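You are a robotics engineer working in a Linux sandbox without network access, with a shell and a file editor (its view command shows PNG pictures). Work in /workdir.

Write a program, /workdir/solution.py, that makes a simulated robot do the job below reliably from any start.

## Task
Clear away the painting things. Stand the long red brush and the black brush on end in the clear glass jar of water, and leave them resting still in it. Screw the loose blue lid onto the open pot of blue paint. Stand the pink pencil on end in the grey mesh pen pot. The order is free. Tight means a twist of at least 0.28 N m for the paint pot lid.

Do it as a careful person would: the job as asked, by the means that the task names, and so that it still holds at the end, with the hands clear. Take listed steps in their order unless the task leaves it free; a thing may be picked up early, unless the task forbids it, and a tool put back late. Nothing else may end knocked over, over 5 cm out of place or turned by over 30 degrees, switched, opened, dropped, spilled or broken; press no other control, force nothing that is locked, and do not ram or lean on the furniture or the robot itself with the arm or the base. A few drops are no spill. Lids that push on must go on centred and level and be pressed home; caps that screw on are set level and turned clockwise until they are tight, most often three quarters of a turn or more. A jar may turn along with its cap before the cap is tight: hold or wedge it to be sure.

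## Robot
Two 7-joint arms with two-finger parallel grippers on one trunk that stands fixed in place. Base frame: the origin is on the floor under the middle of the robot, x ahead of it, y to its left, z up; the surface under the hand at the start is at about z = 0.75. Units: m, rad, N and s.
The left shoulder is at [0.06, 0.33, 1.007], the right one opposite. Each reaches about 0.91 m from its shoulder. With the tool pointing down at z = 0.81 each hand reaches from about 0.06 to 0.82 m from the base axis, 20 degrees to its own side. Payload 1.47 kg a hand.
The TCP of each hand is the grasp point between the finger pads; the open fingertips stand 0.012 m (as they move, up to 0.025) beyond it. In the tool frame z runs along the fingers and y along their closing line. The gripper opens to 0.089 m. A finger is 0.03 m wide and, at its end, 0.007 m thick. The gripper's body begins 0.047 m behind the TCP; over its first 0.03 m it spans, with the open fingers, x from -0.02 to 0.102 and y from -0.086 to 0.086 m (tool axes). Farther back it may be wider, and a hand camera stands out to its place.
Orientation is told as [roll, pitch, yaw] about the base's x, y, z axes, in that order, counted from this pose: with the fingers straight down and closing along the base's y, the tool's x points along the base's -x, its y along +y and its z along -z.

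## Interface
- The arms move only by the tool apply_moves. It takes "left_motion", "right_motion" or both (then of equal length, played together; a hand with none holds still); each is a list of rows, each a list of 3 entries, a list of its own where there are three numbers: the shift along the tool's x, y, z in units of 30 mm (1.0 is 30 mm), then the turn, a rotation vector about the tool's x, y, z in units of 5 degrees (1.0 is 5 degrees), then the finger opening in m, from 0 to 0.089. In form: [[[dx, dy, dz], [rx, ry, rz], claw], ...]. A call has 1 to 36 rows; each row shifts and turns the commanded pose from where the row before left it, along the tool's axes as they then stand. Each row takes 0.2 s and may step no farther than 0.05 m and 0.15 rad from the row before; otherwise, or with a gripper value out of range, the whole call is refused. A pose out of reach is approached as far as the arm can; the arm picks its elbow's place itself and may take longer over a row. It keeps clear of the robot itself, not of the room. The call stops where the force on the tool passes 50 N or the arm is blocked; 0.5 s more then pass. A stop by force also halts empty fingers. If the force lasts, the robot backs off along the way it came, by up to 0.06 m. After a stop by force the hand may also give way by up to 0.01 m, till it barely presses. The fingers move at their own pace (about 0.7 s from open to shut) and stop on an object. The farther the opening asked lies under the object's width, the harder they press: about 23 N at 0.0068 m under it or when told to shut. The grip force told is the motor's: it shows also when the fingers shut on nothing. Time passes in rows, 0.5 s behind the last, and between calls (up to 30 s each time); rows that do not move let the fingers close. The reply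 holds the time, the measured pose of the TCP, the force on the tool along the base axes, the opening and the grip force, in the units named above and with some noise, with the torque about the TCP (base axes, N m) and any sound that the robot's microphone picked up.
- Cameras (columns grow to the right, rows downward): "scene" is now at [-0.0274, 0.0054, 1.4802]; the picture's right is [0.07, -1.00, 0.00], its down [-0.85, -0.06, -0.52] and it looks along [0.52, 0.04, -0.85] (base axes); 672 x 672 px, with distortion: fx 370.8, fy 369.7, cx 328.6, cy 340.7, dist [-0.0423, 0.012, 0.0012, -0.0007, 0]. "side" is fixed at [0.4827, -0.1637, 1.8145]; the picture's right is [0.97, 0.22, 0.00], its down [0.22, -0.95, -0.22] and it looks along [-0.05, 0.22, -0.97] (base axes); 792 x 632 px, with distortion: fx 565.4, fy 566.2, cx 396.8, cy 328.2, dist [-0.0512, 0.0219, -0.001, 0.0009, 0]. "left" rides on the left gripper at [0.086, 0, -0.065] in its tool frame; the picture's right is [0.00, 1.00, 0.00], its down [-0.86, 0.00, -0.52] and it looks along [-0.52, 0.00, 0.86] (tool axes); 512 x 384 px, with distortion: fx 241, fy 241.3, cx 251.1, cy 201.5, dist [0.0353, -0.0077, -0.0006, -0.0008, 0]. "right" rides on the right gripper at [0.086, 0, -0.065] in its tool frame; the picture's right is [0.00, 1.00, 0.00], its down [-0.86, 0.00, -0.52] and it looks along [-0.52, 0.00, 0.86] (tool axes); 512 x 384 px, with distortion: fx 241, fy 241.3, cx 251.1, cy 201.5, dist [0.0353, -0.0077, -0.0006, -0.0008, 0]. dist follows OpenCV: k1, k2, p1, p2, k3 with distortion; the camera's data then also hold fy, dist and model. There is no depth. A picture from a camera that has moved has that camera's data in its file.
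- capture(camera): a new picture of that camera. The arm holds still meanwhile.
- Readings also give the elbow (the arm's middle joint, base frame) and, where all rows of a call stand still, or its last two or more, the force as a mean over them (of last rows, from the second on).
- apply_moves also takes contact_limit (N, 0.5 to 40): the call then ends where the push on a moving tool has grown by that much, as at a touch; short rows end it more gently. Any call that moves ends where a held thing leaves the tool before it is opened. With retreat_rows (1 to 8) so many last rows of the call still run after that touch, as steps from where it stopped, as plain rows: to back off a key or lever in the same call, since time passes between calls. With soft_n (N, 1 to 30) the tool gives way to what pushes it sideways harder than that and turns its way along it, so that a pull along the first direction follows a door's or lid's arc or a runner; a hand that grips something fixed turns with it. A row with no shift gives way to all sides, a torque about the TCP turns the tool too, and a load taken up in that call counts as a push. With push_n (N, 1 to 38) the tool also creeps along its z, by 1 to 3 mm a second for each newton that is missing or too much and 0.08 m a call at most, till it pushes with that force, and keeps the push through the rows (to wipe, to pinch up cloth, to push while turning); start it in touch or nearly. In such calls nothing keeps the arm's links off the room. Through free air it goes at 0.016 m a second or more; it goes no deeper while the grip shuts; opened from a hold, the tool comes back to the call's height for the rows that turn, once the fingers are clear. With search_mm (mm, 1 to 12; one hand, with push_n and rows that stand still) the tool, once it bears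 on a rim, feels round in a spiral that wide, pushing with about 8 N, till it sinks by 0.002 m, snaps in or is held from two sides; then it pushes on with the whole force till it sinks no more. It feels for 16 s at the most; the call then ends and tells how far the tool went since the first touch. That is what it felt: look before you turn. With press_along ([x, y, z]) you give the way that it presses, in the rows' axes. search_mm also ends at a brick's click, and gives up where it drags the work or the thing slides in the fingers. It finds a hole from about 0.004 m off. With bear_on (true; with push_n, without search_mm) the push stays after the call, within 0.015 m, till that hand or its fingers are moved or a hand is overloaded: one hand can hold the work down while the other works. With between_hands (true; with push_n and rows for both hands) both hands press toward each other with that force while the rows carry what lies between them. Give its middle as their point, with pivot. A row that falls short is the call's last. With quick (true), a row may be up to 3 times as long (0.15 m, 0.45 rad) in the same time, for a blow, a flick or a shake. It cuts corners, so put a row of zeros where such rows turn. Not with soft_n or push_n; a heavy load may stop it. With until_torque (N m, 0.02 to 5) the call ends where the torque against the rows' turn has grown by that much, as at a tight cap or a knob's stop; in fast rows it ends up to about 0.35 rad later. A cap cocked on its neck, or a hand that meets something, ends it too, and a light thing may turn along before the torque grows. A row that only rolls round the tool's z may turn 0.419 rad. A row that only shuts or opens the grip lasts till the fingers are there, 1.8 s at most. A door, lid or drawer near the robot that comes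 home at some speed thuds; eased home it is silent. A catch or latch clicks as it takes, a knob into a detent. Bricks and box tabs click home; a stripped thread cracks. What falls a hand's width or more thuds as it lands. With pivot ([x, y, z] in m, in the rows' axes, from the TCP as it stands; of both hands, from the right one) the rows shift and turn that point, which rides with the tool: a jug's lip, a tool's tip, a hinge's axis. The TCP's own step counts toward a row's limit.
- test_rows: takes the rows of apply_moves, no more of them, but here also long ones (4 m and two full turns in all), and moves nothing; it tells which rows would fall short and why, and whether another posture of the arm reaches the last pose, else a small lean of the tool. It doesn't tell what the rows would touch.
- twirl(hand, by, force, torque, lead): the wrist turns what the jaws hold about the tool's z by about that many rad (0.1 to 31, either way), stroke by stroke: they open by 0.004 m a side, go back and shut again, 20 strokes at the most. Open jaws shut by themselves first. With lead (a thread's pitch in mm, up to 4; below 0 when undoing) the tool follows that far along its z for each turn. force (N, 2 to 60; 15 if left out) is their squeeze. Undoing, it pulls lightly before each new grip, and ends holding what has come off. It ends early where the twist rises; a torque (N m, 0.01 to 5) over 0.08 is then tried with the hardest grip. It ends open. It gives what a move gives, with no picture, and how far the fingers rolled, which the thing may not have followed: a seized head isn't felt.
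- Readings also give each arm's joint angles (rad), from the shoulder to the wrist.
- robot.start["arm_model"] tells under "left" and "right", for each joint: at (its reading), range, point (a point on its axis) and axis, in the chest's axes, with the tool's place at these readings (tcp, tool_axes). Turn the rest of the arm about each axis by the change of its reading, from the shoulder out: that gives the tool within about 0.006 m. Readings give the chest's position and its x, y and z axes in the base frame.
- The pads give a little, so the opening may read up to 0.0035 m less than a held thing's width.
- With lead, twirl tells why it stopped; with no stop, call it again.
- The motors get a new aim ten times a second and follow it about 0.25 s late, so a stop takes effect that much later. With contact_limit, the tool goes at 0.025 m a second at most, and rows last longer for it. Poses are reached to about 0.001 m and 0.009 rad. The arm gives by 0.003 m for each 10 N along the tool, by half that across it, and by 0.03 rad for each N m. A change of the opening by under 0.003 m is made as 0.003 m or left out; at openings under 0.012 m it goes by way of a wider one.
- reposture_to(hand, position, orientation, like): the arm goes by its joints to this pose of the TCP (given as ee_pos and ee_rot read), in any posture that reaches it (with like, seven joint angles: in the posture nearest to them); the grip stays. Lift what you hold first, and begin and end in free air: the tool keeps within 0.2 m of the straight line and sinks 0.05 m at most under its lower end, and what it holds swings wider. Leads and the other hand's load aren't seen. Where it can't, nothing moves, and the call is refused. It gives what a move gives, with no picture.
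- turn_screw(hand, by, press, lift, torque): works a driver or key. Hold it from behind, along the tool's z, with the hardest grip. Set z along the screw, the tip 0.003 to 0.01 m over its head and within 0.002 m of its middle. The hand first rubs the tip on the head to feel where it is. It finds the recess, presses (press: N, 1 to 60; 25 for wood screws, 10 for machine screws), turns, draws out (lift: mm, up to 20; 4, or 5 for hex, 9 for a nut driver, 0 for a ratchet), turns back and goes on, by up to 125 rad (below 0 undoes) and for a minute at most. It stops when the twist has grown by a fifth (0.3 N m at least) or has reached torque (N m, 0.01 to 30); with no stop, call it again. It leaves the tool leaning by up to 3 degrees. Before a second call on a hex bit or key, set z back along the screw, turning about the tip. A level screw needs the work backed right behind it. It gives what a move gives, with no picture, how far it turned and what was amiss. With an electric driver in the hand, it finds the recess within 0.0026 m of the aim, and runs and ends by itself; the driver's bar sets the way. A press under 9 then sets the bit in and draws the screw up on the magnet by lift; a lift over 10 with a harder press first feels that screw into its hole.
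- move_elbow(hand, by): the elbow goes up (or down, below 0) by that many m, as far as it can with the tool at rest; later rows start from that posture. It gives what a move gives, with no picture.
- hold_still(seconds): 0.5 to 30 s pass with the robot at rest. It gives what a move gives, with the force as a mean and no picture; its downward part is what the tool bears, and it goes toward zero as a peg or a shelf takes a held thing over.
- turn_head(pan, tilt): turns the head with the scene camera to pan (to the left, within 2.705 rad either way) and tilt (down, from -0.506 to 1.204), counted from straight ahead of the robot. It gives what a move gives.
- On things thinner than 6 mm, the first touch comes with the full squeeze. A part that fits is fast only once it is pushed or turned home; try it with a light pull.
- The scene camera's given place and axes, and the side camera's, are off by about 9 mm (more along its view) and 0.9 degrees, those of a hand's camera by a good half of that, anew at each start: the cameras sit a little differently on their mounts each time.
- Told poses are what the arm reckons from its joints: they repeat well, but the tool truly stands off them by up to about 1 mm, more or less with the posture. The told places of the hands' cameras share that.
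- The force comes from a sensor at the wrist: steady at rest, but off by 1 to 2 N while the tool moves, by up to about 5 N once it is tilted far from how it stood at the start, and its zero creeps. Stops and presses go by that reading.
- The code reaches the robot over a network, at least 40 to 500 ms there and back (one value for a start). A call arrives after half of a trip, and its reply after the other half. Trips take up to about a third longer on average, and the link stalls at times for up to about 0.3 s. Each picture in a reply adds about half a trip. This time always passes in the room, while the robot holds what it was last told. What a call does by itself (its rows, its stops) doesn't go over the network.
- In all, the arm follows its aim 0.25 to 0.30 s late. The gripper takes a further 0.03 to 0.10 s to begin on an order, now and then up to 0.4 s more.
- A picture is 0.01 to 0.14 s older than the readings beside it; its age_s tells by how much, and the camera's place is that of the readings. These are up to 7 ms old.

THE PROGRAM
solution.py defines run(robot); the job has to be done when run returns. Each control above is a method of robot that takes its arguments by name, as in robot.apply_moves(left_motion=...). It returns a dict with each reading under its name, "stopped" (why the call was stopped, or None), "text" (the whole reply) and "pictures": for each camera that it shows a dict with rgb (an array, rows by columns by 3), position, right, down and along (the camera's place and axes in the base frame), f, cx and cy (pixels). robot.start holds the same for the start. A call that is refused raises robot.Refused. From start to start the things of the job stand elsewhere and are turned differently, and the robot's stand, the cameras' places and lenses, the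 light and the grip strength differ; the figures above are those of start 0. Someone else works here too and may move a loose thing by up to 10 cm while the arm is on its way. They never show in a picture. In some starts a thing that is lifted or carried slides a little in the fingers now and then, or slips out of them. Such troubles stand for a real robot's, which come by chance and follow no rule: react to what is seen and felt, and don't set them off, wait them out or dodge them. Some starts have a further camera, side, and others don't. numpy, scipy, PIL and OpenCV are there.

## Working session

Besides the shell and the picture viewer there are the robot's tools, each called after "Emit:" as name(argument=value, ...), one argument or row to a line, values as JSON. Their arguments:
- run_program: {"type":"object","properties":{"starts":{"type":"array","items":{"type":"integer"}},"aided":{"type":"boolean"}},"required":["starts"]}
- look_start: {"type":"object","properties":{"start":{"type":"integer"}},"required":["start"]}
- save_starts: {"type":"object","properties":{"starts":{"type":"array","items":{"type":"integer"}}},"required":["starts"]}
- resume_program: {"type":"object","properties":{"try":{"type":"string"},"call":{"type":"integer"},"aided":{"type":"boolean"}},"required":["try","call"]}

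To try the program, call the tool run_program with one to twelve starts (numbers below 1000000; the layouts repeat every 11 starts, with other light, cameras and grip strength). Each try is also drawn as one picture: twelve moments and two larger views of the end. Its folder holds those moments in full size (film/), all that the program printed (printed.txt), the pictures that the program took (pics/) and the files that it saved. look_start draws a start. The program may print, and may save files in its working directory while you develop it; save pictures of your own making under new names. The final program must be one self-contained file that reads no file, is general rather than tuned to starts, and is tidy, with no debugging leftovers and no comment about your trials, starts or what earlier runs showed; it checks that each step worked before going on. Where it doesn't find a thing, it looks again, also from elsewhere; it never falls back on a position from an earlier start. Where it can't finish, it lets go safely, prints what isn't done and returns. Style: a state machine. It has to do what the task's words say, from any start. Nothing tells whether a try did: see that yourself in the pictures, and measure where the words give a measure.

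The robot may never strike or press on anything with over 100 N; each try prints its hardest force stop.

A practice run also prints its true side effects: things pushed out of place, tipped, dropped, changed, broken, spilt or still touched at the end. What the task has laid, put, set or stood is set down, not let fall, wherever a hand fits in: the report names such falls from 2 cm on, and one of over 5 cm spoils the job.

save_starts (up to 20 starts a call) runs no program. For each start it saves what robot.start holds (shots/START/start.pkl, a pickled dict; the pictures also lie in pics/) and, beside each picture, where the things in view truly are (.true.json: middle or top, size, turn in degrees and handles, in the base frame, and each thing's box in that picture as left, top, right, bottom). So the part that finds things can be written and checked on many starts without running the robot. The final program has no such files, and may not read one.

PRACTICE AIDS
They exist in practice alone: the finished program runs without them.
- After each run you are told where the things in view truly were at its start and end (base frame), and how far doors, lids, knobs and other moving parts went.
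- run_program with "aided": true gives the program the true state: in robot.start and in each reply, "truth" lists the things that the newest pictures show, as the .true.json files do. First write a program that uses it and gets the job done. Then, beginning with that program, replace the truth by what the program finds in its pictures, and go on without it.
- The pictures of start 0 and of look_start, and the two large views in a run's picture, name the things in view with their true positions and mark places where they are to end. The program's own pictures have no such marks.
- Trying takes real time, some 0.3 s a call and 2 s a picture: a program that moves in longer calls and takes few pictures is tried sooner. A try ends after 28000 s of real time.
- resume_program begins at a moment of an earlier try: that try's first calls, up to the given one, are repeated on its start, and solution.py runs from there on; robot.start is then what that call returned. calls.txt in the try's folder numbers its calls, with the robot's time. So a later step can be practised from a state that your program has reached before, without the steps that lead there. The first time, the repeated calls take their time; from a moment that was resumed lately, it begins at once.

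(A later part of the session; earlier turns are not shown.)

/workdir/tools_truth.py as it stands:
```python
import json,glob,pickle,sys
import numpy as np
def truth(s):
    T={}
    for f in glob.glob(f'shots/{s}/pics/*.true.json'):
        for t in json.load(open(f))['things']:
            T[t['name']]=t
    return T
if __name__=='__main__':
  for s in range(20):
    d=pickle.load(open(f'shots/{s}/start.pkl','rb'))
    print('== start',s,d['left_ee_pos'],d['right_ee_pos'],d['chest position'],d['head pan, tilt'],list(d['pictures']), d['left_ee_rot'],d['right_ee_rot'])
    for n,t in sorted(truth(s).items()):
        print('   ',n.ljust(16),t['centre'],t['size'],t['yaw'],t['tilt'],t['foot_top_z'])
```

```bash
cd /workdir; cat shots/1/pics/000_scene.true.json; echo; sed -i "s/t\['centre'\],t\['size'\],t\['yaw'\],t\['tilt'\],t\['foot_top_z'\]/{k:v for k,v in t.items() if k not in ('name','box')}/" tools_truth.py; python3 tools_truth.py | sed "s/'centre': //; s/'size': //; s/'foot_top_z': //"
```

```text
{"time_s": 0.0, "things": [{"name": "art brush", "centre": [0.589, 0.292, 0.755], "size": [0.225, 0.009, 0.01], "yaw": -98.0, "tilt": 0, "foot_top_z": [0.75, 0.76], "box": [177, 318, 256, 325]}, {"name": "rinsing jar", "centre": [0.496, -0.029, 0.794], "size": [0.066, 0.066, 0.088], "yaw": -99.0, "tilt": 0, "foot_top_z": [0.75, 0.838], "box": [321, 315, 347, 355]}, {"name": "paste brush", "centre": [0.503, -0.431, 0.754], "size": [0.18, 0.007, 0.008], "yaw": -5.0, "tilt": 0, "foot_top_z": [0.75, 0.758], "box": [477, 313, 492, 367]}, {"name": "paint pot", "centre": [0.642, 0.085, 0.775], "size": [0.052, 0.052, 0.05], "yaw": 152.0, "tilt": 0, "foot_top_z": [0.75, 0.8], "box": [281, 289, 301, 312]}, {"name": "coloured pencil", "centre": [0.697, -0.035, 0.753], "size": [0.15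, 0.007, 0.006], "yaw": -33.0, "tilt": 0, "foot_top_z": [0.75, 0.756], "box": [318, 276, 345, 307]}, {"name": "pen pot", "centre": [0.566, -0.221, 0.799], "size": [0.08, 0.08, 0.098], "yaw": -149.0, "tilt": 0, "foot_top_z": [0.75, 0.848], "box": [388, 287, 425, 335]}, {"name": "paint pot lid", "centre": [0.5, 0.15, 0.756], "size": [0.048, 0.047, 0.012], "yaw": -90.0, "tilt": 0, "foot_top_z": [0.75, 0.762], "box": [256, 336, 275, 354]}, {"name": "paper swim ring", "centre": [0.685, -0.265, 0.75], "corners": [[0.696, -0.276, 0.75], [0.691, -0.251, 0.75], [0.674, -0.254, 0.75], [0.674, -0.276, 0.75]], "top_z": 0.75, "own_corners": [[0.674, -0.254, 0.75], [0.674, -0.276, 0.75], [0.696, -0.276, 0.75], [0.696, -0.254, 0.75]], "lies_open": 1.0}, {"name": "paper swim ring", "centre": [0.68, -0.335, 0.75], "corners": [[0.694, -0.329, 0.75], [0.674, -0.32, 0.75], [0.666, -0.341, 0.75], [0.68, -0.351, 0.75]], "top_z": 0.75, "own_corners": [[0.669, -0.324, 0.75], [0.669, -0.346, 0.75], [0.691, -0.346, 0.75], [0.691, -0.324, 0.75]], "lies_open": 1.0, "box": [429, 289, 440, 296]}]}
== start 0 [0.4124, 0.2095, 1.0929] [0.3624, -0.1485, 1.0878] [0.0001, 0.0001, 1.007] [0.072, 1.023] ['scene', 'right', 'left', 'side'] [0.002, 0.003, 0.0] [0.0, 0.001, -0.002]
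    art brush        {[0.508, 0.383, 0.755], [0.225, 0.009, 0.01], 'yaw': 42.0, 'tilt': 0, [0.75, 0.76]}
    coloured pencil  {[0.718, -0.114, 0.753], [0.15, 0.007, 0.006], 'yaw': -123.0, 'tilt': 0, [0.75, 0.756]}
    paint pot        {[0.689, 0.089, 0.775], [0.052, 0.052, 0.05], 'yaw': 27.0, 'tilt': 0, [0.75, 0.8]}
    paint pot lid    {[0.5, 0.2, 0.756], [0.048, 0.047, 0.012], 'yaw': -90.0, 'tilt': 0, [0.75, 0.762]}
    paste brush      {[0.569, -0.177, 0.754], [0.18, 0.007, 0.008], 'yaw': 178.0, 'tilt': 0, [0.75, 0.758]}
    pen pot          {[0.574, -0.26, 0.799], [0.08, 0.08, 0.098], 'yaw': -142.0, 'tilt': 0, [0.75, 0.848]}
    rinsing jar      {[0.44, 0.105, 0.794], [0.066, 0.066, 0.088], 'yaw': 127.0, 'tilt': 0, [0.75, 0.838]}
== start 1 [0.3573, 0.1611, 1.1109] [0.4314, -0.1687, 1.0667] [0.0001, -0.0001, 1.0071] [-0.038, 0.927] ['scene', 'right', 'left', 'side'] [0.002, 0.0, 0.002] [0.0, 0.002, -0.002]
    art brush        {[0.589, 0.292, 0.755], [0.225, 0.009, 0.01], 'yaw': -98.0, 'tilt': 0, [0.75, 0.76]}
    coloured pencil  {[0.697, -0.035, 0.753], [0.15, 0.007, 0.006], 'yaw': -33.0, 'tilt': 0, [0.75, 0.756]}
    paint pot        {[0.642, 0.085, 0.775], [0.052, 0.052, 0.05], 'yaw': 152.0, 'tilt': 0, [0.75, 0.8]}
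    paint pot lid    {[0.5, 0.15, 0.756], [0.048, 0.047, 0.012], 'yaw': -90.0, 'tilt': 0, [0.75, 0.762]}
    paper swim ring  {[0.68, -0.335, 0.75], 'corners': [[0.694, -0.329, 0.75], [0.674, -0.32, 0.75], [0.666, -0.341, 0.75], [0.68, -0.351, 0.75]], 'top_z': 0.75, 'own_corners': [[0.669, -0.324, 0.75], [0.669, -0.346, 0.75], [0.691, -0.346, 0.75], [0.691, -0.324, 0.75]], 'lies_open': 1.0}
    paste brush      {[0.503, -0.431, 0.754], [0.18, 0.007, 0.008], 'yaw': -5.0, 'tilt': 0, [0.75, 0.758]}
    pen pot          {[0.566, -0.221, 0.799], [0.08, 0.08, 0.098], 'yaw': -149.0, 'tilt': 0, [0.75, 0.848]}
    rinsing jar      {[0.496, -0.029, 0.794], [0.066, 0.066, 0.088], 'yaw': -99.0, 'tilt': 0, [0.75, 0.838]}
== start 2 [0.376, 0.1086, 1.1029] [0.4646, -0.3423, 1.0672] [-0.0001, -0.0, 1.007] [-0.136, 0.735] ['scene', 'right', 'left', 'side'] [0.0, 0.0, 0.0] [0.0, 0.0, 0.0]
    art brush        {[0.624, 0.241, 0.755], [0.225, 0.009, 0.01], 'yaw': 137.0, 'tilt': 0, [0.75, 0.76]}
    coloured pencil  {[0.746, -0.196, 0.753], [0.15, 0.007, 0.006], 'yaw': -27.0, 'tilt': 0, [0.75, 0.756]}
    paint pot        {[0.555, -0.061, 0.775], [0.052, 0.052, 0.05], 'yaw': 73.0, 'tilt': 0, [0.75, 0.8]}
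    paint pot lid    {[0.55, 0.1, 0.756], [0.048, 0.047, 0.012], 'yaw': -90.0, 'tilt': 0, [0.75, 0.762]}
    paper swim ring  {[0.735, -0.315, 0.75], 'corners': [[0.746, -0.326, 0.75], [0.741, -0.301, 0.75], [0.724, -0.304, 0.75], [0.724, -0.326, 0.75]], 'top_z': 0.75, 'own_corners': [[0.724, -0.304, 0.75], [0.724, -0.326, 0.75], [0.746, -0.326, 0.75], [0.746, -0.304, 0.75]], 'lies_open': 1.0}
    paste brush      {[0.63, -0.512, 0.754], [0.18, 0.007, 0.008], 'yaw': -43.0, 'tilt': 0, [0.75, 0.758]}
    pen pot          {[0.604, -0.33, 0.799], [0.08, 0.08, 0.098], 'yaw': -2.0, 'tilt': 0, [0.75, 0.848]}
    rinsing jar      {[0.669, -0.089, 0.794], [0.066, 0.066, 0.088], 'yaw': 104.0, 'tilt': 0, [0.75, 0.838]}
== start 3 [0.3723, 0.1214, 1.1507] [0.3566, -0.1614, 1.1286] [-0.0, -0.0001, 1.0069] [-0.073, 0.73] ['scene', 'right', 'left', 'side'] [0.0, 0.0, 0.0] [0.002, 0.0, 0.0]
    art brush        {[0.564, 0.3, 0.755], [0.225, 0.009, 0.01], 'yaw': 51.0, 'tilt': 0, [0.75, 0.76]}
    coloured pencil  {[0.688, -0.178, 0.753], [0.15, 0.007, 0.006], 'yaw': -143.0, 'tilt': 0, [0.75, 0.756]}
    paint pot        {[0.435, -0.009, 0.775], [0.052, 0.052, 0.05], 'yaw': 68.0, 'tilt': 0, [0.75, 0.8]}
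    paint pot lid    {[0.5, 0.15, 0.756], [0.048, 0.047, 0.012], 'yaw': -90.0, 'tilt': 0, [0.75, 0.762]}
    paste brush      {[0.542, -0.378, 0.754], [0.18, 0.007, 0.008], 'yaw': 133.0, 'tilt': 0, [0.75, 0.758]}
    pen pot          {[0.417, -0.242, 0.799], [0.08, 0.08, 0.098], 'yaw': 93.0, 'tilt': 0, [0.75, 0.848]}
    rinsing jar      {[0.695, -0.025, 0.794], [0.066, 0.066, 0.088], 'yaw': -170.0, 'tilt': 0, [0.75, 0.838]}
== start 4 [0.367, 0.136, 1.0948] [0.4256, -0.1824, 1.0713] [0.0001, 0.0001, 1.007] [-0.188, 1.047] ['scene', 'right', 'left', 'side'] [0.002, 0.0, -0.002] [0.0, 0.0, 0.0]
    art brush        {[0.595, 0.184, 0.755], [0.225, 0.009, 0.01], 'yaw': -14.0, 'tilt': 0, [0.75, 0.76]}
    coloured pencil  {[0.724, -0.159, 0.753], [0.15, 0.007, 0.006], 'yaw': 3.0, 'tilt': 0, [0.75, 0.756]}
    paint pot        {[0.68, 0.031, 0.775], [0.052, 0.052, 0.05], 'yaw': 68.0, 'tilt': 0, [0.75, 0.8]}
    paint pot lid    {[0.55, 0.1, 0.756], [0.048, 0.047, 0.012], 'yaw': -90.0, 'tilt': 0, [0.75, 0.762]}
    paste brush      {[0.641, -0.309, 0.754], [0.18, 0.007, 0.008], 'yaw': 35.0, 'tilt': 0, [0.75, 0.758]}
    pen pot          {[0.499, -0.211, 0.799], [0.08, 0.08, 0.098], 'yaw': -76.0, 'tilt': 0, [0.75, 0.848]}
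    rinsing jar      {[0.506, -0.05, 0.794], [0.066, 0.066, 0.088], 'yaw': -168.0, 'tilt': 0, [0.75, 0.838]}
== start 5 [0.3619, 0.1498, 1.0943] [0.3791, -0.0973, 1.143] [0.0, -0.0001, 1.0071] [0.117, 0.974] ['scene', 'right', 'left', 'side'] [0.002, 0.002, 0.0] [0.0, 0.0, 0.0]
    art brush        {[0.538, 0.423, 0.755], [0.225, 0.009, 0.01], 'yaw': 93.0, 'tilt': 0, [0.75, 0.76]}
    coloured pencil  {[0.693, -0.139, 0.753], [0.15, 0.007, 0.006], 'yaw': 5.0, 'tilt': 0, [0.75, 0.756]}
    paint pot        {[0.462, 0.041, 0.775], [0.052, 0.052, 0.05], 'yaw': 94.0, 'tilt': 0, [0.75, 0.8]}
    paint pot lid    {[0.5, 0.2, 0.756], [0.048, 0.047, 0.012], 'yaw': -90.0, 'tilt': 0, [0.75, 0.762]}
    paste brush      {[0.446, -0.266, 0.754], [0.18, 0.007, 0.008], 'yaw': -133.0, 'tilt': 0, [0.75, 0.758]}
    pen pot          {[0.441, -0.092, 0.799], [0.08, 0.08, 0.098], 'yaw': -64.0, 'tilt': 0, [0.75, 0.848]}
    rinsing jar      {[0.601, 0.029, 0.794], [0.066, 0.066, 0.088], 'yaw': 52.0, 'tilt': 0, [0.75, 0.838]}
== start 6 [0.3843, 0.0756, 1.0774] [0.39, -0.2497, 1.0938] [-0.0, -0.0001, 1.0069] [-0.18, 0.635] ['scene', 'right', 'left', 'side'] [0.0, 0.002, 0.002] [0.0, -0.002, -0.002]
    art brush        {[0.656, 0.194, 0.755], [0.225, 0.009, 0.01], 'yaw': -4.0, 'tilt': 0, [0.75, 0.76]}
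    coloured pencil  {[0.752, -0.223, 0.753], [0.15, 0.007, 0.006], 'yaw': 66.0, 'tilt': 0, [0.75, 0.756]}
    paint pot        {[0.529, -0.029, 0.775], [0.052, 0.052, 0.05], 'yaw': 31.0, 'tilt': 0, [0.75, 0.8]}
    paint pot lid    {[0.55, 0.1, 0.756], [0.048, 0.047, 0.012], 'yaw': -90.0, 'tilt': 0, [0.75, 0.762]}
    paste brush      {[0.517, -0.507, 0.754], [0.18, 0.007, 0.008], 'yaw': -15.0, 'tilt': 0, [0.75, 0.758]}
    pen pot          {[0.607, -0.412, 0.799], [0.08, 0.08, 0.098], 'yaw': 81.0, 'tilt': 0, [0.75, 0.848]}
    rinsing jar      {[0.533, -0.192, 0.794], [0.066, 0.066, 0.088], 'yaw': 69.0, 'tilt': 0, [0.75, 0.838]}
== start 7 [0.347, 0.1819, 1.125] [0.3532, -0.1677, 1.1375] [0.0002, 0.0001, 1.0072] [-0.079, 0.955] ['scene', 'right', 'left', 'side'] [0.002, 0.0, 0.0] [0.002, 0.002, -0.004]
    art brush        {[0.589, 0.325, 0.755], [0.225, 0.009, 0.01], 'yaw': 140.0, 'tilt': 0, [0.75, 0.76]}
    coloured pencil  {[0.6, -0.134, 0.753], [0.15, 0.007, 0.006], 'yaw': -138.0, 'tilt': 0, [0.75, 0.756]}
    paint pot        {[0.375, 0.041, 0.775], [0.052, 0.052, 0.05], 'yaw': -140.0, 'tilt': 0, [0.75, 0.8]}
    paint pot lid    {[0.45, 0.15, 0.756], [0.048, 0.047, 0.012], 'yaw': -90.0, 'tilt': 0, [0.75, 0.762]}
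    paste brush      {[0.349, -0.348, 0.754], [0.18, 0.007, 0.008], 'yaw': 99.0, 'tilt': 0, [0.75, 0.758]}
    pen pot          {[0.421, -0.175, 0.799], [0.08, 0.08, 0.098], 'yaw': 29.0, 'tilt': 0, [0.75, 0.848]}
    rinsing jar      {[0.541, 0.112, 0.794], [0.066, 0.066, 0.088], 'yaw': -32.0, 'tilt': 0, [0.75, 0.838]}
== start 8 [0.3313, 0.2092, 1.1346] [0.3816, -0.0901, 1.1265] [0.0, -0.0001, 1.007] [-0.016, 1.098] ['scene', 'right', 'left', 'side'] [0.0, 0.0, 0.0] [-0.002, 0.002, -0.002]
    art brush        {[0.516, 0.374, 0.755], [0.225, 0.009, 0.01], 'yaw': -162.0, 'tilt': 0, [0.75, 0.76]}
    coloured pencil  {[0.605, -0.087, 0.753], [0.15, 0.007, 0.006], 'yaw': 2.0, 'tilt': 0, [0.75, 0.756]}
    paint pot        {[0.392, 0.093, 0.775], [0.052, 0.052, 0.05], 'yaw': 125.0, 'tilt': 0, [0.75, 0.8]}
    paint pot lid    {[0.45, 0.2, 0.756], [0.048, 0.047, 0.012], 'yaw': -90.0, 'tilt': 0, [0.75, 0.762]}
    paste brush      {[0.371, -0.052, 0.754], [0.18, 0.007, 0.008], 'yaw': 53.0, 'tilt': 0, [0.75, 0.758]}
    pen pot          {[0.457, -0.271, 0.799], [0.08, 0.08, 0.098], 'yaw': 2.0, 'tilt': 0, [0.75, 0.848]}
    rinsing jar      {[0.548, 0.021, 0.794], [0.066, 0.066, 0.088], 'yaw': -39.0, 'tilt': 0, [0.75, 0.838]}
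== start 9 [0.3358, 0.2017, 1.1372] [0.3585, -0.1574, 1.1215] [0.0, -0.0001, 1.0071] [0.096, 1.059] ['scene', 'right', 'left', 'side'] [0.0, 0.0, 0.0] [0.0, 0.0, 0.0]
    art brush        {[0.544, 0.334, 0.755], [0.225, 0.009, 0.01], 'yaw': 170.0, 'tilt': 0, [0.75, 0.76]}
    coloured pencil  {[0.673, -0.076, 0.753], [0.15, 0.007, 0.006], 'yaw': 60.0, 'tilt': 0, [0.75, 0.756]}
    paint pot        {[0.483, 0.069, 0.775], [0.052, 0.052, 0.05], 'yaw': 36.0, 'tilt': 0, [0.75, 0.8]}
    paint pot lid    {[0.45, 0.2, 0.756], [0.048, 0.047, 0.012], 'yaw': -90.0, 'tilt': 0, [0.75, 0.762]}
    paste brush      {[0.531, -0.249, 0.754], [0.18, 0.007, 0.008], 'yaw': 71.0, 'tilt': 0, [0.75, 0.758]}
    pen pot          {[0.376, -0.125, 0.799], [0.08, 0.08, 0.098], 'yaw': 66.0, 'tilt': 0, [0.75, 0.848]}
    rinsing jar      {[0.631, 0.051, 0.794], [0.066, 0.066, 0.088], 'yaw': 173.0, 'tilt': 0, [0.75, 0.838]}
== start 10 [0.3698, 0.1287, 1.0821] [0.3671, -0.1357, 1.0905] [0.0001, -0.0001, 1.007] [0.12, 1.049] ['scene', 'right', 'left', 'side'] [0.0, 0.0, 0.0] [0.0, 0.0, 0.0]
    art brush        {[0.444, 0.431, 0.755], [0.225, 0.009, 0.01], 'yaw': -44.0, 'tilt': 0, [0.75, 0.76]}
    coloured pencil  {[0.656, -0.124, 0.753], [0.15, 0.007, 0.006], 'yaw': 136.0, 'tilt': 0, [0.75, 0.756]}
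    paint pot        {[0.639, 0.13, 0.775], [0.052, 0.052, 0.05], 'yaw': 135.0, 'tilt': 0, [0.75, 0.8]}
    paint pot lid    {[0.5, 0.2, 0.756], [0.048, 0.047, 0.012], 'yaw': -90.0, 'tilt': 0, [0.75, 0.762]}
    paste brush      {[0.644, -0.319, 0.754], [0.18, 0.007, 0.008], 'yaw': -178.0, 'tilt': 0, [0.75, 0.758]}
    pen pot          {[0.486, -0.323, 0.799], [0.08, 0.08, 0.098], 'yaw': -103.0, 'tilt': 0, [0.75, 0.848]}
    rinsing jar      {[0.501, 0.025, 0.794], [0.066, 0.066, 0.088], 'yaw': 127.0, 'tilt': 0, [0.75, 0.838]}
== start 11 [0.4179, 0.1993, 1.0894] [0.372, -0.1231, 1.0956] [0.0001, 0.0001, 1.007] [0.098, 1.03] ['scene', 'right', 'left', 'side'] [0.0, 0.0, 0.0] [0.0, 0.0, -0.002]
    art brush        {[0.508, 0.383, 0.755], [0.225, 0.009, 0.01], 'yaw': 42.0, 'tilt': 0, [0.75, 0.76]}
    coloured pencil  {[0.718, -0.114, 0.753], [0.15, 0.007, 0.006], 'yaw': -123.0, 'tilt': 0, [0.75, 0.756]}
    paint pot        {[0.689, 0.089, 0.775], [0.052, 0.052, 0.05], 'yaw': 27.0, 'tilt': 0, [0.75, 0.8]}
    paint pot lid    {[0.5, 0.2, 0.756], [0.048, 0.047, 0.012], 'yaw': -90.0, 'tilt': 0, [0.75, 0.762]}
    paste brush      {[0.569, -0.177, 0.754], [0.18, 0.007, 0.008], 'yaw': 178.0, 'tilt': 0, [0.75, 0.758]}
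    pen pot          {[0.574, -0.26, 0.799], [0.08, 0.08, 0.098], 'yaw': -142.0, 'tilt': 0, [0.75, 0.848]}
    rinsing jar      {[0.44, 0.105, 0.794], [0.066, 0.066, 0.088], 'yaw': 127.0, 'tilt': 0, [0.75, 0.838]}
== start 12 [0.3622, 0.1495, 1.1106] [0.3459, -0.1833, 1.1339] [0.0, 0.0, 1.007] [-0.049, 0.806] ['scene', 'right', 'left', 'side'] [0.0, 0.0, 0.0] [0.0, 0.0, 0.0]
    art brush        {[0.589, 0.292, 0.755], [0.225, 0.009, 0.01], 'yaw': -98.0, 'tilt': 0, [0.75, 0.76]}
    coloured pencil  {[0.697, -0.035, 0.753], [0.15, 0.007, 0.006], 'yaw': -33.0, 'tilt': 0, [0.75, 0.756]}
    paint pot        {[0.642, 0.085, 0.775], [0.052, 0.052, 0.05], 'yaw': 152.0, 'tilt': 0, [0.75, 0.8]}
    paint pot lid    {[0.5, 0.15, 0.756], [0.048, 0.047, 0.012], 'yaw': -90.0, 'tilt': 0, [0.75, 0.762]}
    paste brush      {[0.503, -0.431, 0.754], [0.18, 0.007, 0.008], 'yaw': -5.0, 'tilt': 0, [0.75, 0.758]}
    pen pot          {[0.566, -0.221, 0.799], [0.08, 0.08, 0.098], 'yaw': -149.0, 'tilt': 0, [0.75, 0.848]}
    rinsing jar      {[0.496, -0.029, 0.794], [0.066, 0.066, 0.088], 'yaw': -99.0, 'tilt': 0, [0.75, 0.838]}
== start 13 [0.3975, 0.5458, 1.0882] [0.3168, -0.2296, 1.1458] [0.0, 0.0001, 1.0072] [-0.194, 0.693] ['scene', 'right', 'left', 'side'] [0.0, 0.0, 0.0] [0.002, -0.002, 0.002]
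    art brush        {[0.624, 0.241, 0.755], [0.225, 0.009, 0.01], 'yaw': 137.0, 'tilt': 0, [0.75, 0.76]}
    coloured pencil  {[0.746, -0.196, 0.753], [0.15, 0.007, 0.006], 'yaw': -27.0, 'tilt': 0, [0.75, 0.756]}
    paint pot        {[0.555, -0.061, 0.775], [0.052, 0.052, 0.05], 'yaw': 73.0, 'tilt': 0, [0.75, 0.8]}
    paste brush      {[0.63, -0.512, 0.754], [0.18, 0.007, 0.008], 'yaw': -43.0, 'tilt': 0, [0.75, 0.758]}
    pen pot          {[0.604, -0.33, 0.799], [0.08, 0.08, 0.098], 'yaw': -2.0, 'tilt': 0, [0.75, 0.848]}
    rinsing jar      {[0.669, -0.089, 0.794], [0.066, 0.066, 0.088], 'yaw': 104.0, 'tilt': 0, [0.75, 0.838]}
== start 14 [0.3596, 0.1549, 1.1637] [0.4347, -0.2268, 1.1358] [0.0, -0.0002, 1.0069] [0.01, 0.85] ['scene', 'right', 'left', 'side'] [0.0, 0.0, 0.0] [0.0, 0.0, -0.002]
    art brush        {[0.564, 0.3, 0.755], [0.225, 0.009, 0.01], 'yaw': 51.0, 'tilt': 0, [0.75, 0.76]}
    coloured pencil  {[0.688, -0.178, 0.753], [0.15, 0.007, 0.006], 'yaw': -143.0, 'tilt': 0, [0.75, 0.756]}
    paint pot        {[0.435, -0.009, 0.775], [0.052, 0.052, 0.05], 'yaw': 68.0, 'tilt': 0, [0.75, 0.8]}
    paint pot lid    {[0.5, 0.15, 0.756], [0.048, 0.047, 0.012], 'yaw': -90.0, 'tilt': 0, [0.75, 0.762]}
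    paste brush      {[0.542, -0.378, 0.754], [0.18, 0.007, 0.008], 'yaw': 133.0, 'tilt': 0, [0.75, 0.758]}
    pen pot          {[0.417, -0.242, 0.799], [0.08, 0.08, 0.098], 'yaw': 93.0, 'tilt': 0, [0.75, 0.848]}
    rinsing jar      {[0.695, -0.025, 0.794], [0.066, 0.066, 0.088], 'yaw': -170.0, 'tilt': 0, [0.75, 0.838]}
== start 15 [0.3811, 0.0888, 1.1468] [0.3395, -0.1946, 1.1515] [-0.0, 0.0002, 1.0071] [-0.005, 0.942] ['scene', 'right', 'left', 'side'] [0.0, 0.0, 0.0] [0.0, 0.0, 0.002]
    art brush        {[0.595, 0.184, 0.755], [0.225, 0.009, 0.01], 'yaw': -14.0, 'tilt': 0, [0.75, 0.76]}
    coloured pencil  {[0.724, -0.159, 0.753], [0.15, 0.007, 0.006], 'yaw': 3.0, 'tilt': 0, [0.75, 0.756]}
    paint pot        {[0.68, 0.031, 0.775], [0.052, 0.052, 0.05], 'yaw': 68.0, 'tilt': 0, [0.75, 0.8]}
    paint pot lid    {[0.55, 0.1, 0.756], [0.048, 0.047, 0.012], 'yaw': -90.0, 'tilt': 0, [0.75, 0.762]}
    paste brush      {[0.641, -0.309, 0.754], [0.18, 0.007, 0.008], 'yaw': 35.0, 'tilt': 0, [0.75, 0.758]}
    pen pot          {[0.499, -0.211, 0.799], [0.08, 0.08, 0.098], 'yaw': -76.0, 'tilt': 0, [0.75, 0.848]}
    rinsing jar      {[0.506, -0.05, 0.794], [0.066, 0.066, 0.088], 'yaw': -168.0, 'tilt': 0, [0.75, 0.838]}
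== start 16 [0.4127, 0.2097, 1.0778] [0.3785, -0.101, 1.1571] [0.0001, -0.0, 1.0071] [0.086, 0.962] ['scene', 'right', 'left', 'side'] [0.002, -0.002, 0.0] [0.0, 0.005, 0.0]
    art brush        {[0.538, 0.423, 0.755], [0.225, 0.009, 0.01], 'yaw': 93.0, 'tilt': 0, [0.75, 0.76]}
    coloured pencil  {[0.693, -0.139, 0.753], [0.15, 0.007, 0.006], 'yaw': 5.0, 'tilt': 0, [0.75, 0.756]}
    paint pot        {[0.462, 0.041, 0.775], [0.052, 0.052, 0.05], 'yaw': 93.0, 'tilt': 0, [0.75, 0.8]}
    paint pot lid    {[0.5, 0.2, 0.756], [0.048, 0.047, 0.012], 'yaw': -90.0, 'tilt': 0, [0.75, 0.762]}
    paste brush      {[0.446, -0.266, 0.754], [0.18, 0.007, 0.008], 'yaw': -133.0, 'tilt': 0, [0.75, 0.758]}
    pen pot          {[0.441, -0.092, 0.799], [0.08, 0.08, 0.098], 'yaw': -64.0, 'tilt': 0, [0.75, 0.848]}
    rinsing jar      {[0.601, 0.029, 0.794], [0.066, 0.066, 0.088], 'yaw': 52.0, 'tilt': 0, [0.75, 0.838]}
== start 17 [0.3876, 0.0543, 1.09] [0.3166, -0.2306, 1.1642] [-0.0, 0.0, 1.0069] [-0.279, 0.716] ['scene', 'right', 'left', 'side'] [0.0, 0.0, 0.0] [0.0, 0.0, -0.002]
    art brush        {[0.656, 0.194, 0.755], [0.225, 0.009, 0.01], 'yaw': -4.0, 'tilt': 0, [0.75, 0.76]}
    coloured pencil  {[0.752, -0.223, 0.753], [0.15, 0.007, 0.006], 'yaw': 66.0, 'tilt': 0, [0.75, 0.756]}
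    paint pot        {[0.529, -0.029, 0.775], [0.052, 0.052, 0.05], 'yaw': 31.0, 'tilt': 0, [0.75, 0.8]}
    paint pot lid    {[0.55, 0.1, 0.756], [0.048, 0.047, 0.012], 'yaw': -90.0, 'tilt': 0, [0.75, 0.762]}
    paste brush      {[0.517, -0.507, 0.754], [0.18, 0.007, 0.008], 'yaw': -15.0, 'tilt': 0, [0.75, 0.758]}
    pen pot          {[0.607, -0.412, 0.799], [0.08, 0.08, 0.098], 'yaw': 81.0, 'tilt': 0, [0.75, 0.848]}
    rinsing jar      {[0.533, -0.192, 0.794], [0.066, 0.066, 0.088], 'yaw': 69.0, 'tilt': 0, [0.75, 0.838]}
== start 18 [0.3607, 0.1522, 1.1099] [0.3739, -0.1166, 1.1578] [-0.0001, 0.0001, 1.007] [-0.061, 0.986] ['scene', 'right', 'left', 'side'] [0.0, 0.0, 0.0] [0.0, 0.002, 0.0]
    art brush        {[0.589, 0.325, 0.755], [0.225, 0.009, 0.01], 'yaw': 140.0, 'tilt': 0, [0.75, 0.76]}
    coloured pencil  {[0.6, -0.134, 0.753], [0.15, 0.007, 0.006], 'yaw': -138.0, 'tilt': 0, [0.75, 0.756]}
    paint pot        {[0.375, 0.041, 0.775], [0.052, 0.052, 0.05], 'yaw': -140.0, 'tilt': 0, [0.75, 0.8]}
    paint pot lid    {[0.45, 0.15, 0.756], [0.048, 0.047, 0.012], 'yaw': -90.0, 'tilt': 0, [0.75, 0.762]}
    paste brush      {[0.349, -0.348, 0.754], [0.18, 0.007, 0.008], 'yaw': 99.0, 'tilt': 0, [0.75, 0.758]}
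    pen pot          {[0.421, -0.175, 0.799], [0.08, 0.08, 0.098], 'yaw': 29.0, 'tilt': 0, [0.75, 0.848]}
    rinsing jar      {[0.541, 0.112, 0.794], [0.066, 0.066, 0.088], 'yaw': -32.0, 'tilt': 0, [0.75, 0.838]}
== start 19 [0.3493, 0.1761, 1.1484] [0.3767, -0.1064, 1.1544] [-0.0002, 0.0, 1.0071] [0.042, 0.866] ['scene', 'right', 'left', 'side'] [0.0, 0.0, -0.001] [0.0, 0.0, -0.002]
    art brush        {[0.516, 0.374, 0.755], [0.225, 0.009, 0.01], 'yaw': -162.0, 'tilt': 0, [0.75, 0.76]}
    coloured pencil  {[0.605, -0.087, 0.753], [0.15, 0.007, 0.006], 'yaw': 2.0, 'tilt': 0, [0.75, 0.756]}
    paint pot        {[0.392, 0.093, 0.775], [0.052, 0.052, 0.05], 'yaw': 125.0, 'tilt': 0, [0.75, 0.8]}
    paint pot lid    {[0.45, 0.2, 0.756], [0.048, 0.047, 0.012], 'yaw': -90.0, 'tilt': 0, [0.75, 0.762]}
    paste brush      {[0.371, -0.052, 0.754], [0.18, 0.007, 0.008], 'yaw': 53.0, 'tilt': 0, [0.75, 0.758]}
    pen pot          {[0.457, -0.271, 0.799], [0.08, 0.08, 0.098], 'yaw': 2.0, 'tilt': 0, [0.75, 0.848]}
    rinsing jar      {[0.548, 0.021, 0.794], [0.066, 0.066, 0.088], 'yaw': -39.0, 'tilt': 0, [0.75, 0.838]}
```

```bash
cd /workdir; mkdir -p v; cat > mont.py <<'E'
import sys
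from PIL import Image, ImageDraw
def mont(files,out,cols=3,scale=1.0,crop=None,labels=None):
    ims=[]
    for f in files:
        im=Image.open(f).convert('RGB') if isinstance(f,str) else Image.fromarray(f)
        if crop: im=im.crop(crop)
        if scale!=1: im=im.resize((int(im.width*scale),int(im.height*scale)),Image.LANCZOS)
        ims.append(im)
    w=max(i.width for i in ims);h=max(i.height for i in ims)
    rows=(len(ims)+cols-1)//cols
    M=Image.new('RGB',(w*cols,h*rows))
    for k,i in enumerate(ims):
        M.paste(i,((k%cols)*w,(k//cols)*h))
        t=labels[k] if labels else (files[k][-40:] if isinstance(files[k],str) else str(k))
        ImageDraw.Draw(M).text(((k%cols)*w+3,(k//cols)*h+3),t,fill=(255,255,0))
    M.save(out)
if __name__=='__main__':
    mont(sys.argv[4:],sys.argv[1],int(sys.argv[2]),float(sys.argv[3]))
E
python3 mont.py v/a.png 3 0.8 shots/{1,2,3,4,5,6}/pics/000_side.png;python3 mont.py v/b.png 3 0.9 shots/{1,2,3,4,5,6}/pics/000_scene.png
```

```text
(no output)
```

View /workdir/v/a.png

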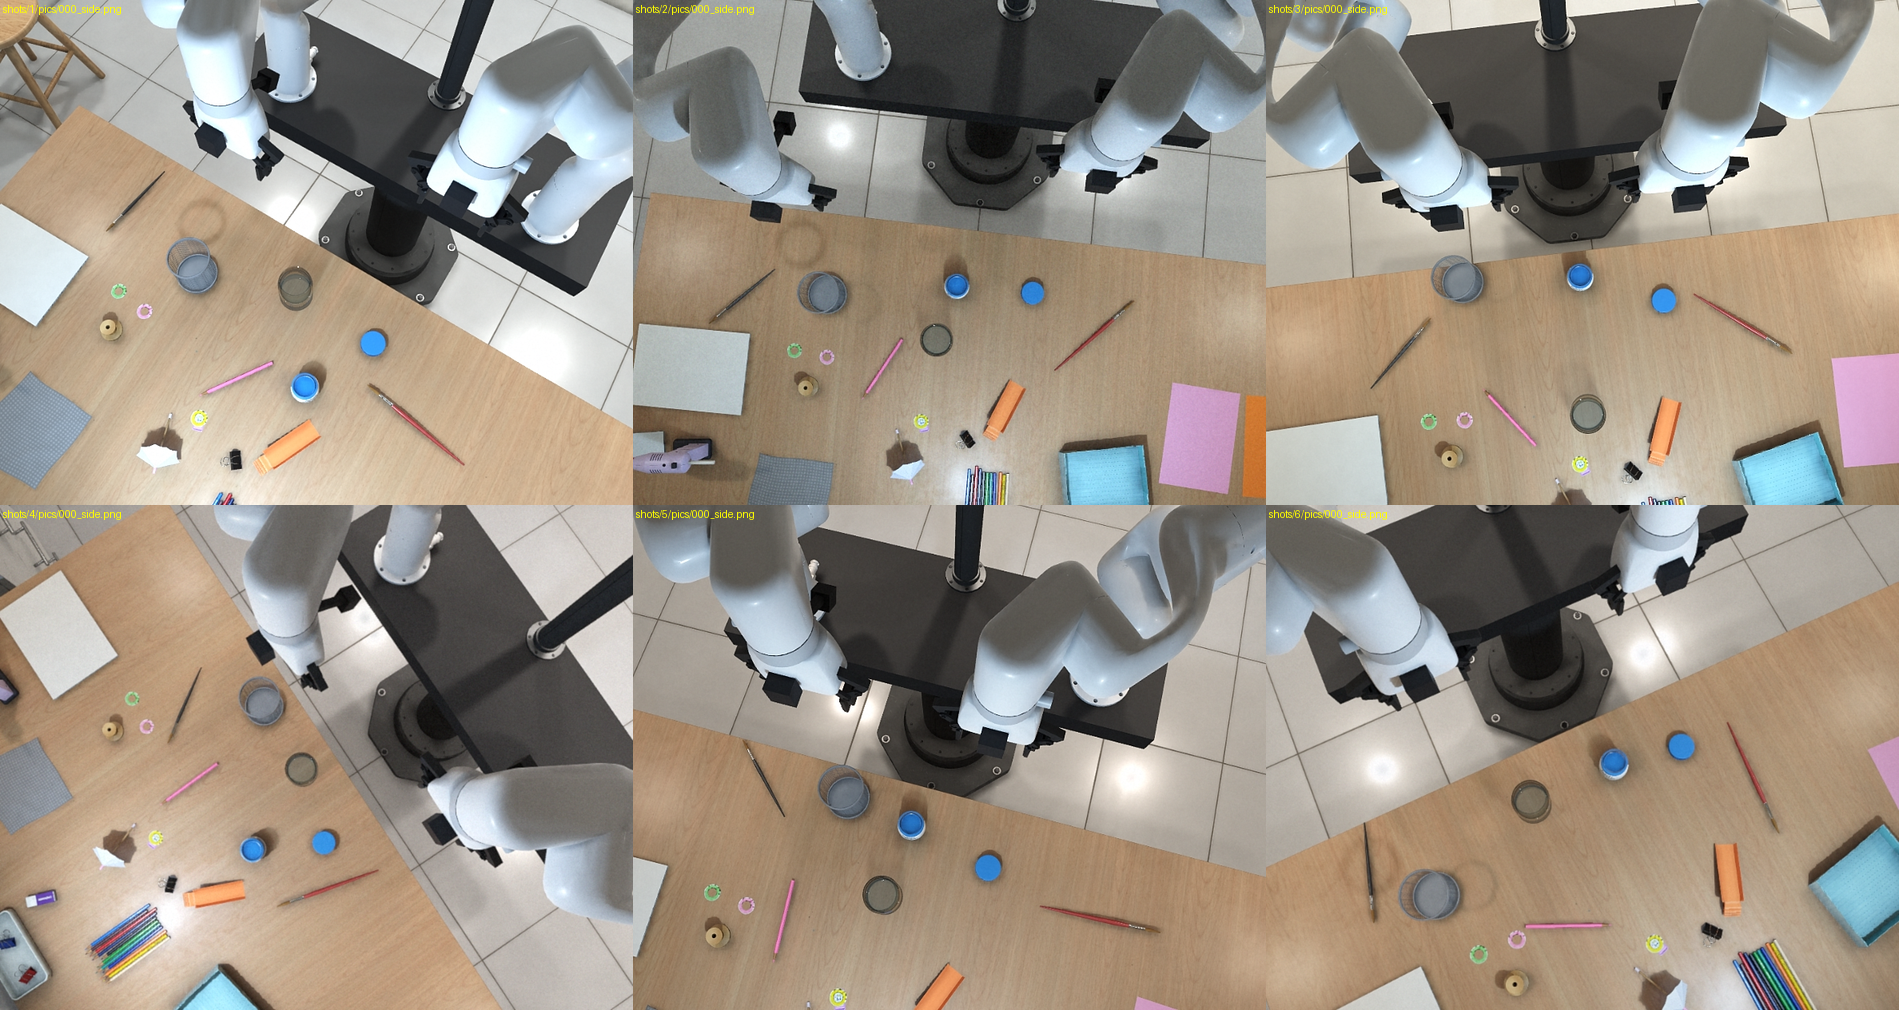

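View /workdir/v/b.png

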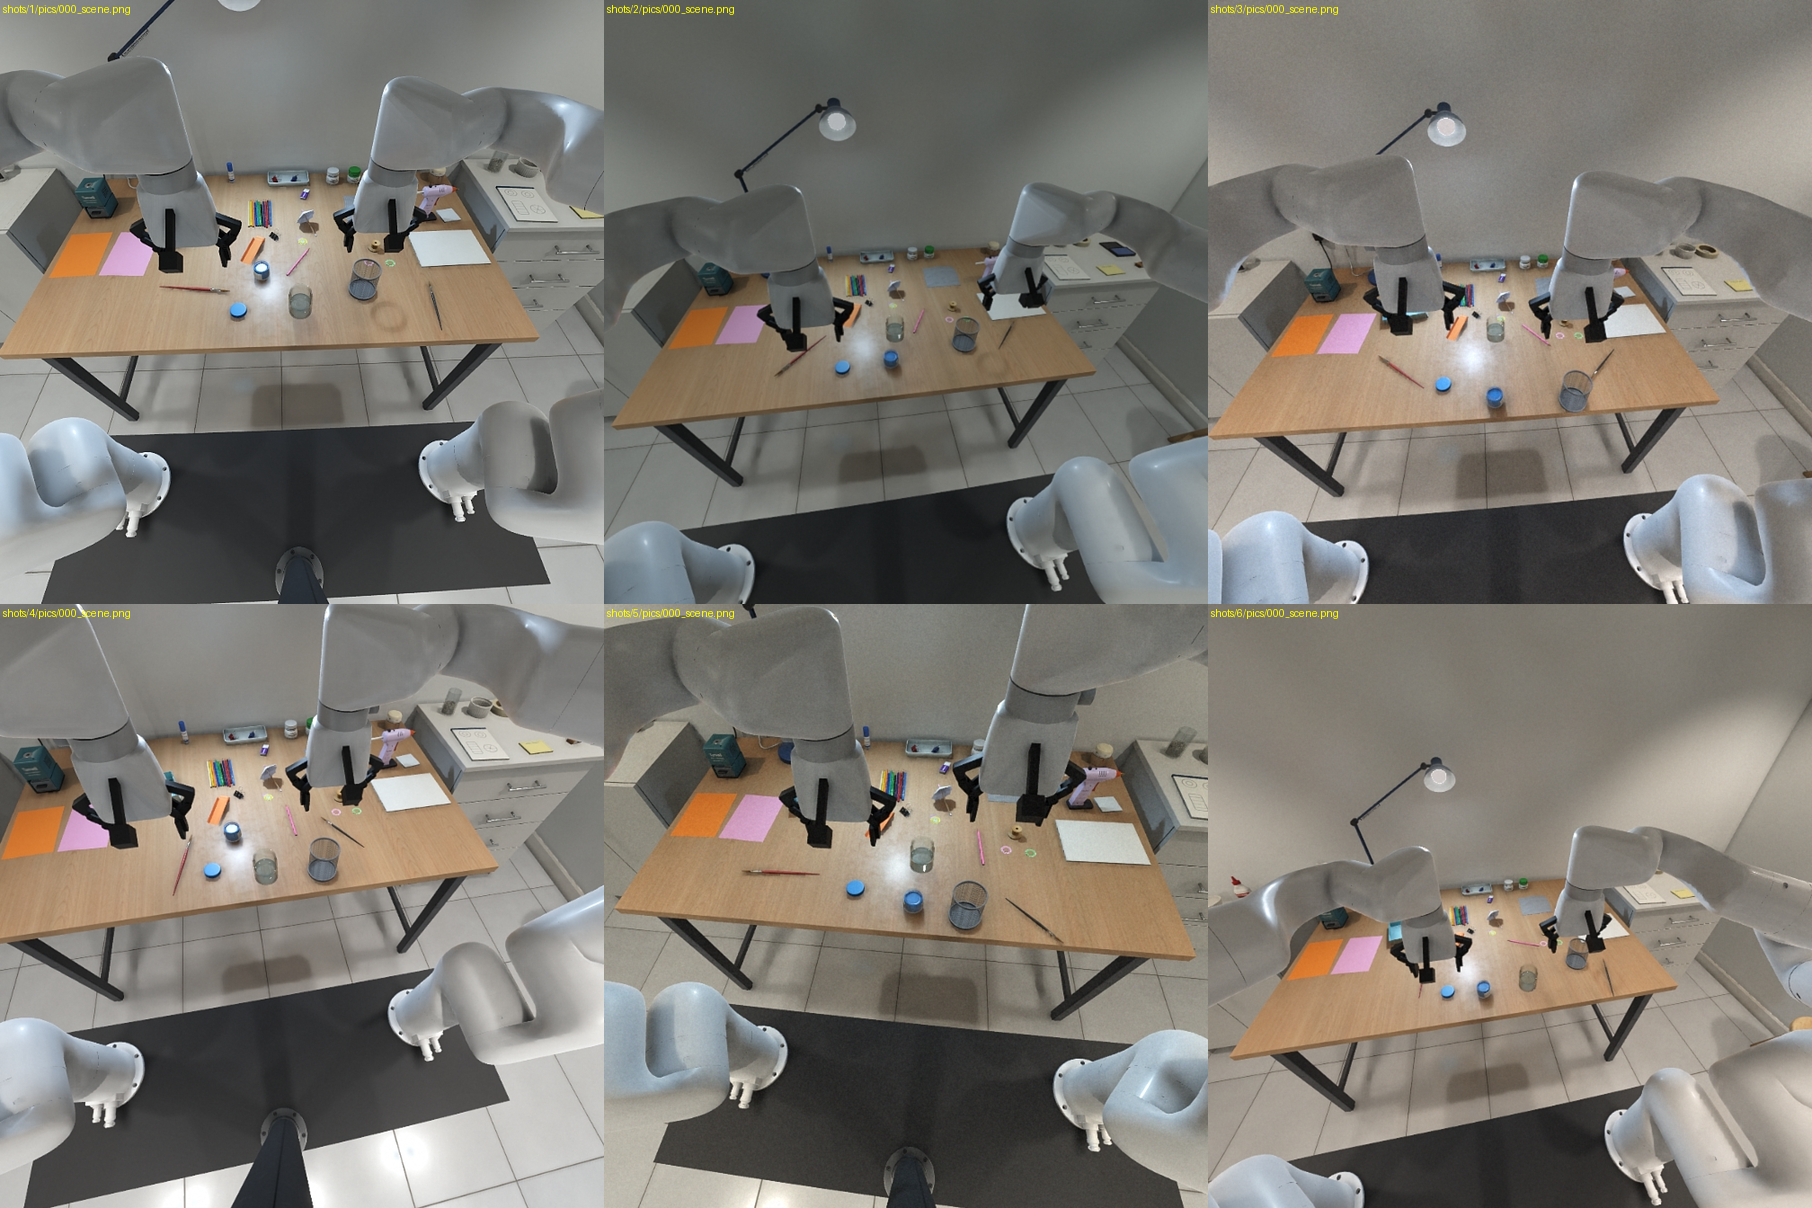

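```bash
cd /workdir; python3 mont.py v/a.png 4 0.95 shots/{1,2,3,4,5,6}/pics/000_{right,left}.png; python3 - <<'E'
import json,numpy as np
from PIL import Image
from mont import mont
ims=[];lab=[]
for s in [0,1,2,3]:
  for cam in ['side','left','right']:
    im=Image.open(f'shots/{s}/pics/000_{cam}.png').convert('RGB')
    for t in json.load(open(f'shots/{s}/pics/000_{cam}.true.json'))['things']:
        if 'box' in t and cam=='side' and 'size' in t:
            b=t['box'];c=((b[0]+b[2])//2,(b[1]+b[3])//2);r=max(b[2]-b[0],b[3]-b[1])//2+8
            ims.append(np.array(im.crop((c[0]-r,c[1]-r,c[0]+r,c[1]+r)).resize((260,260),Image.LANCZOS)));lab.append(f"{s} {t['name']} {t['yaw']}")
mont(ims,'v/b.png',7,labels=lab)
E
```

```text
(no output)
```

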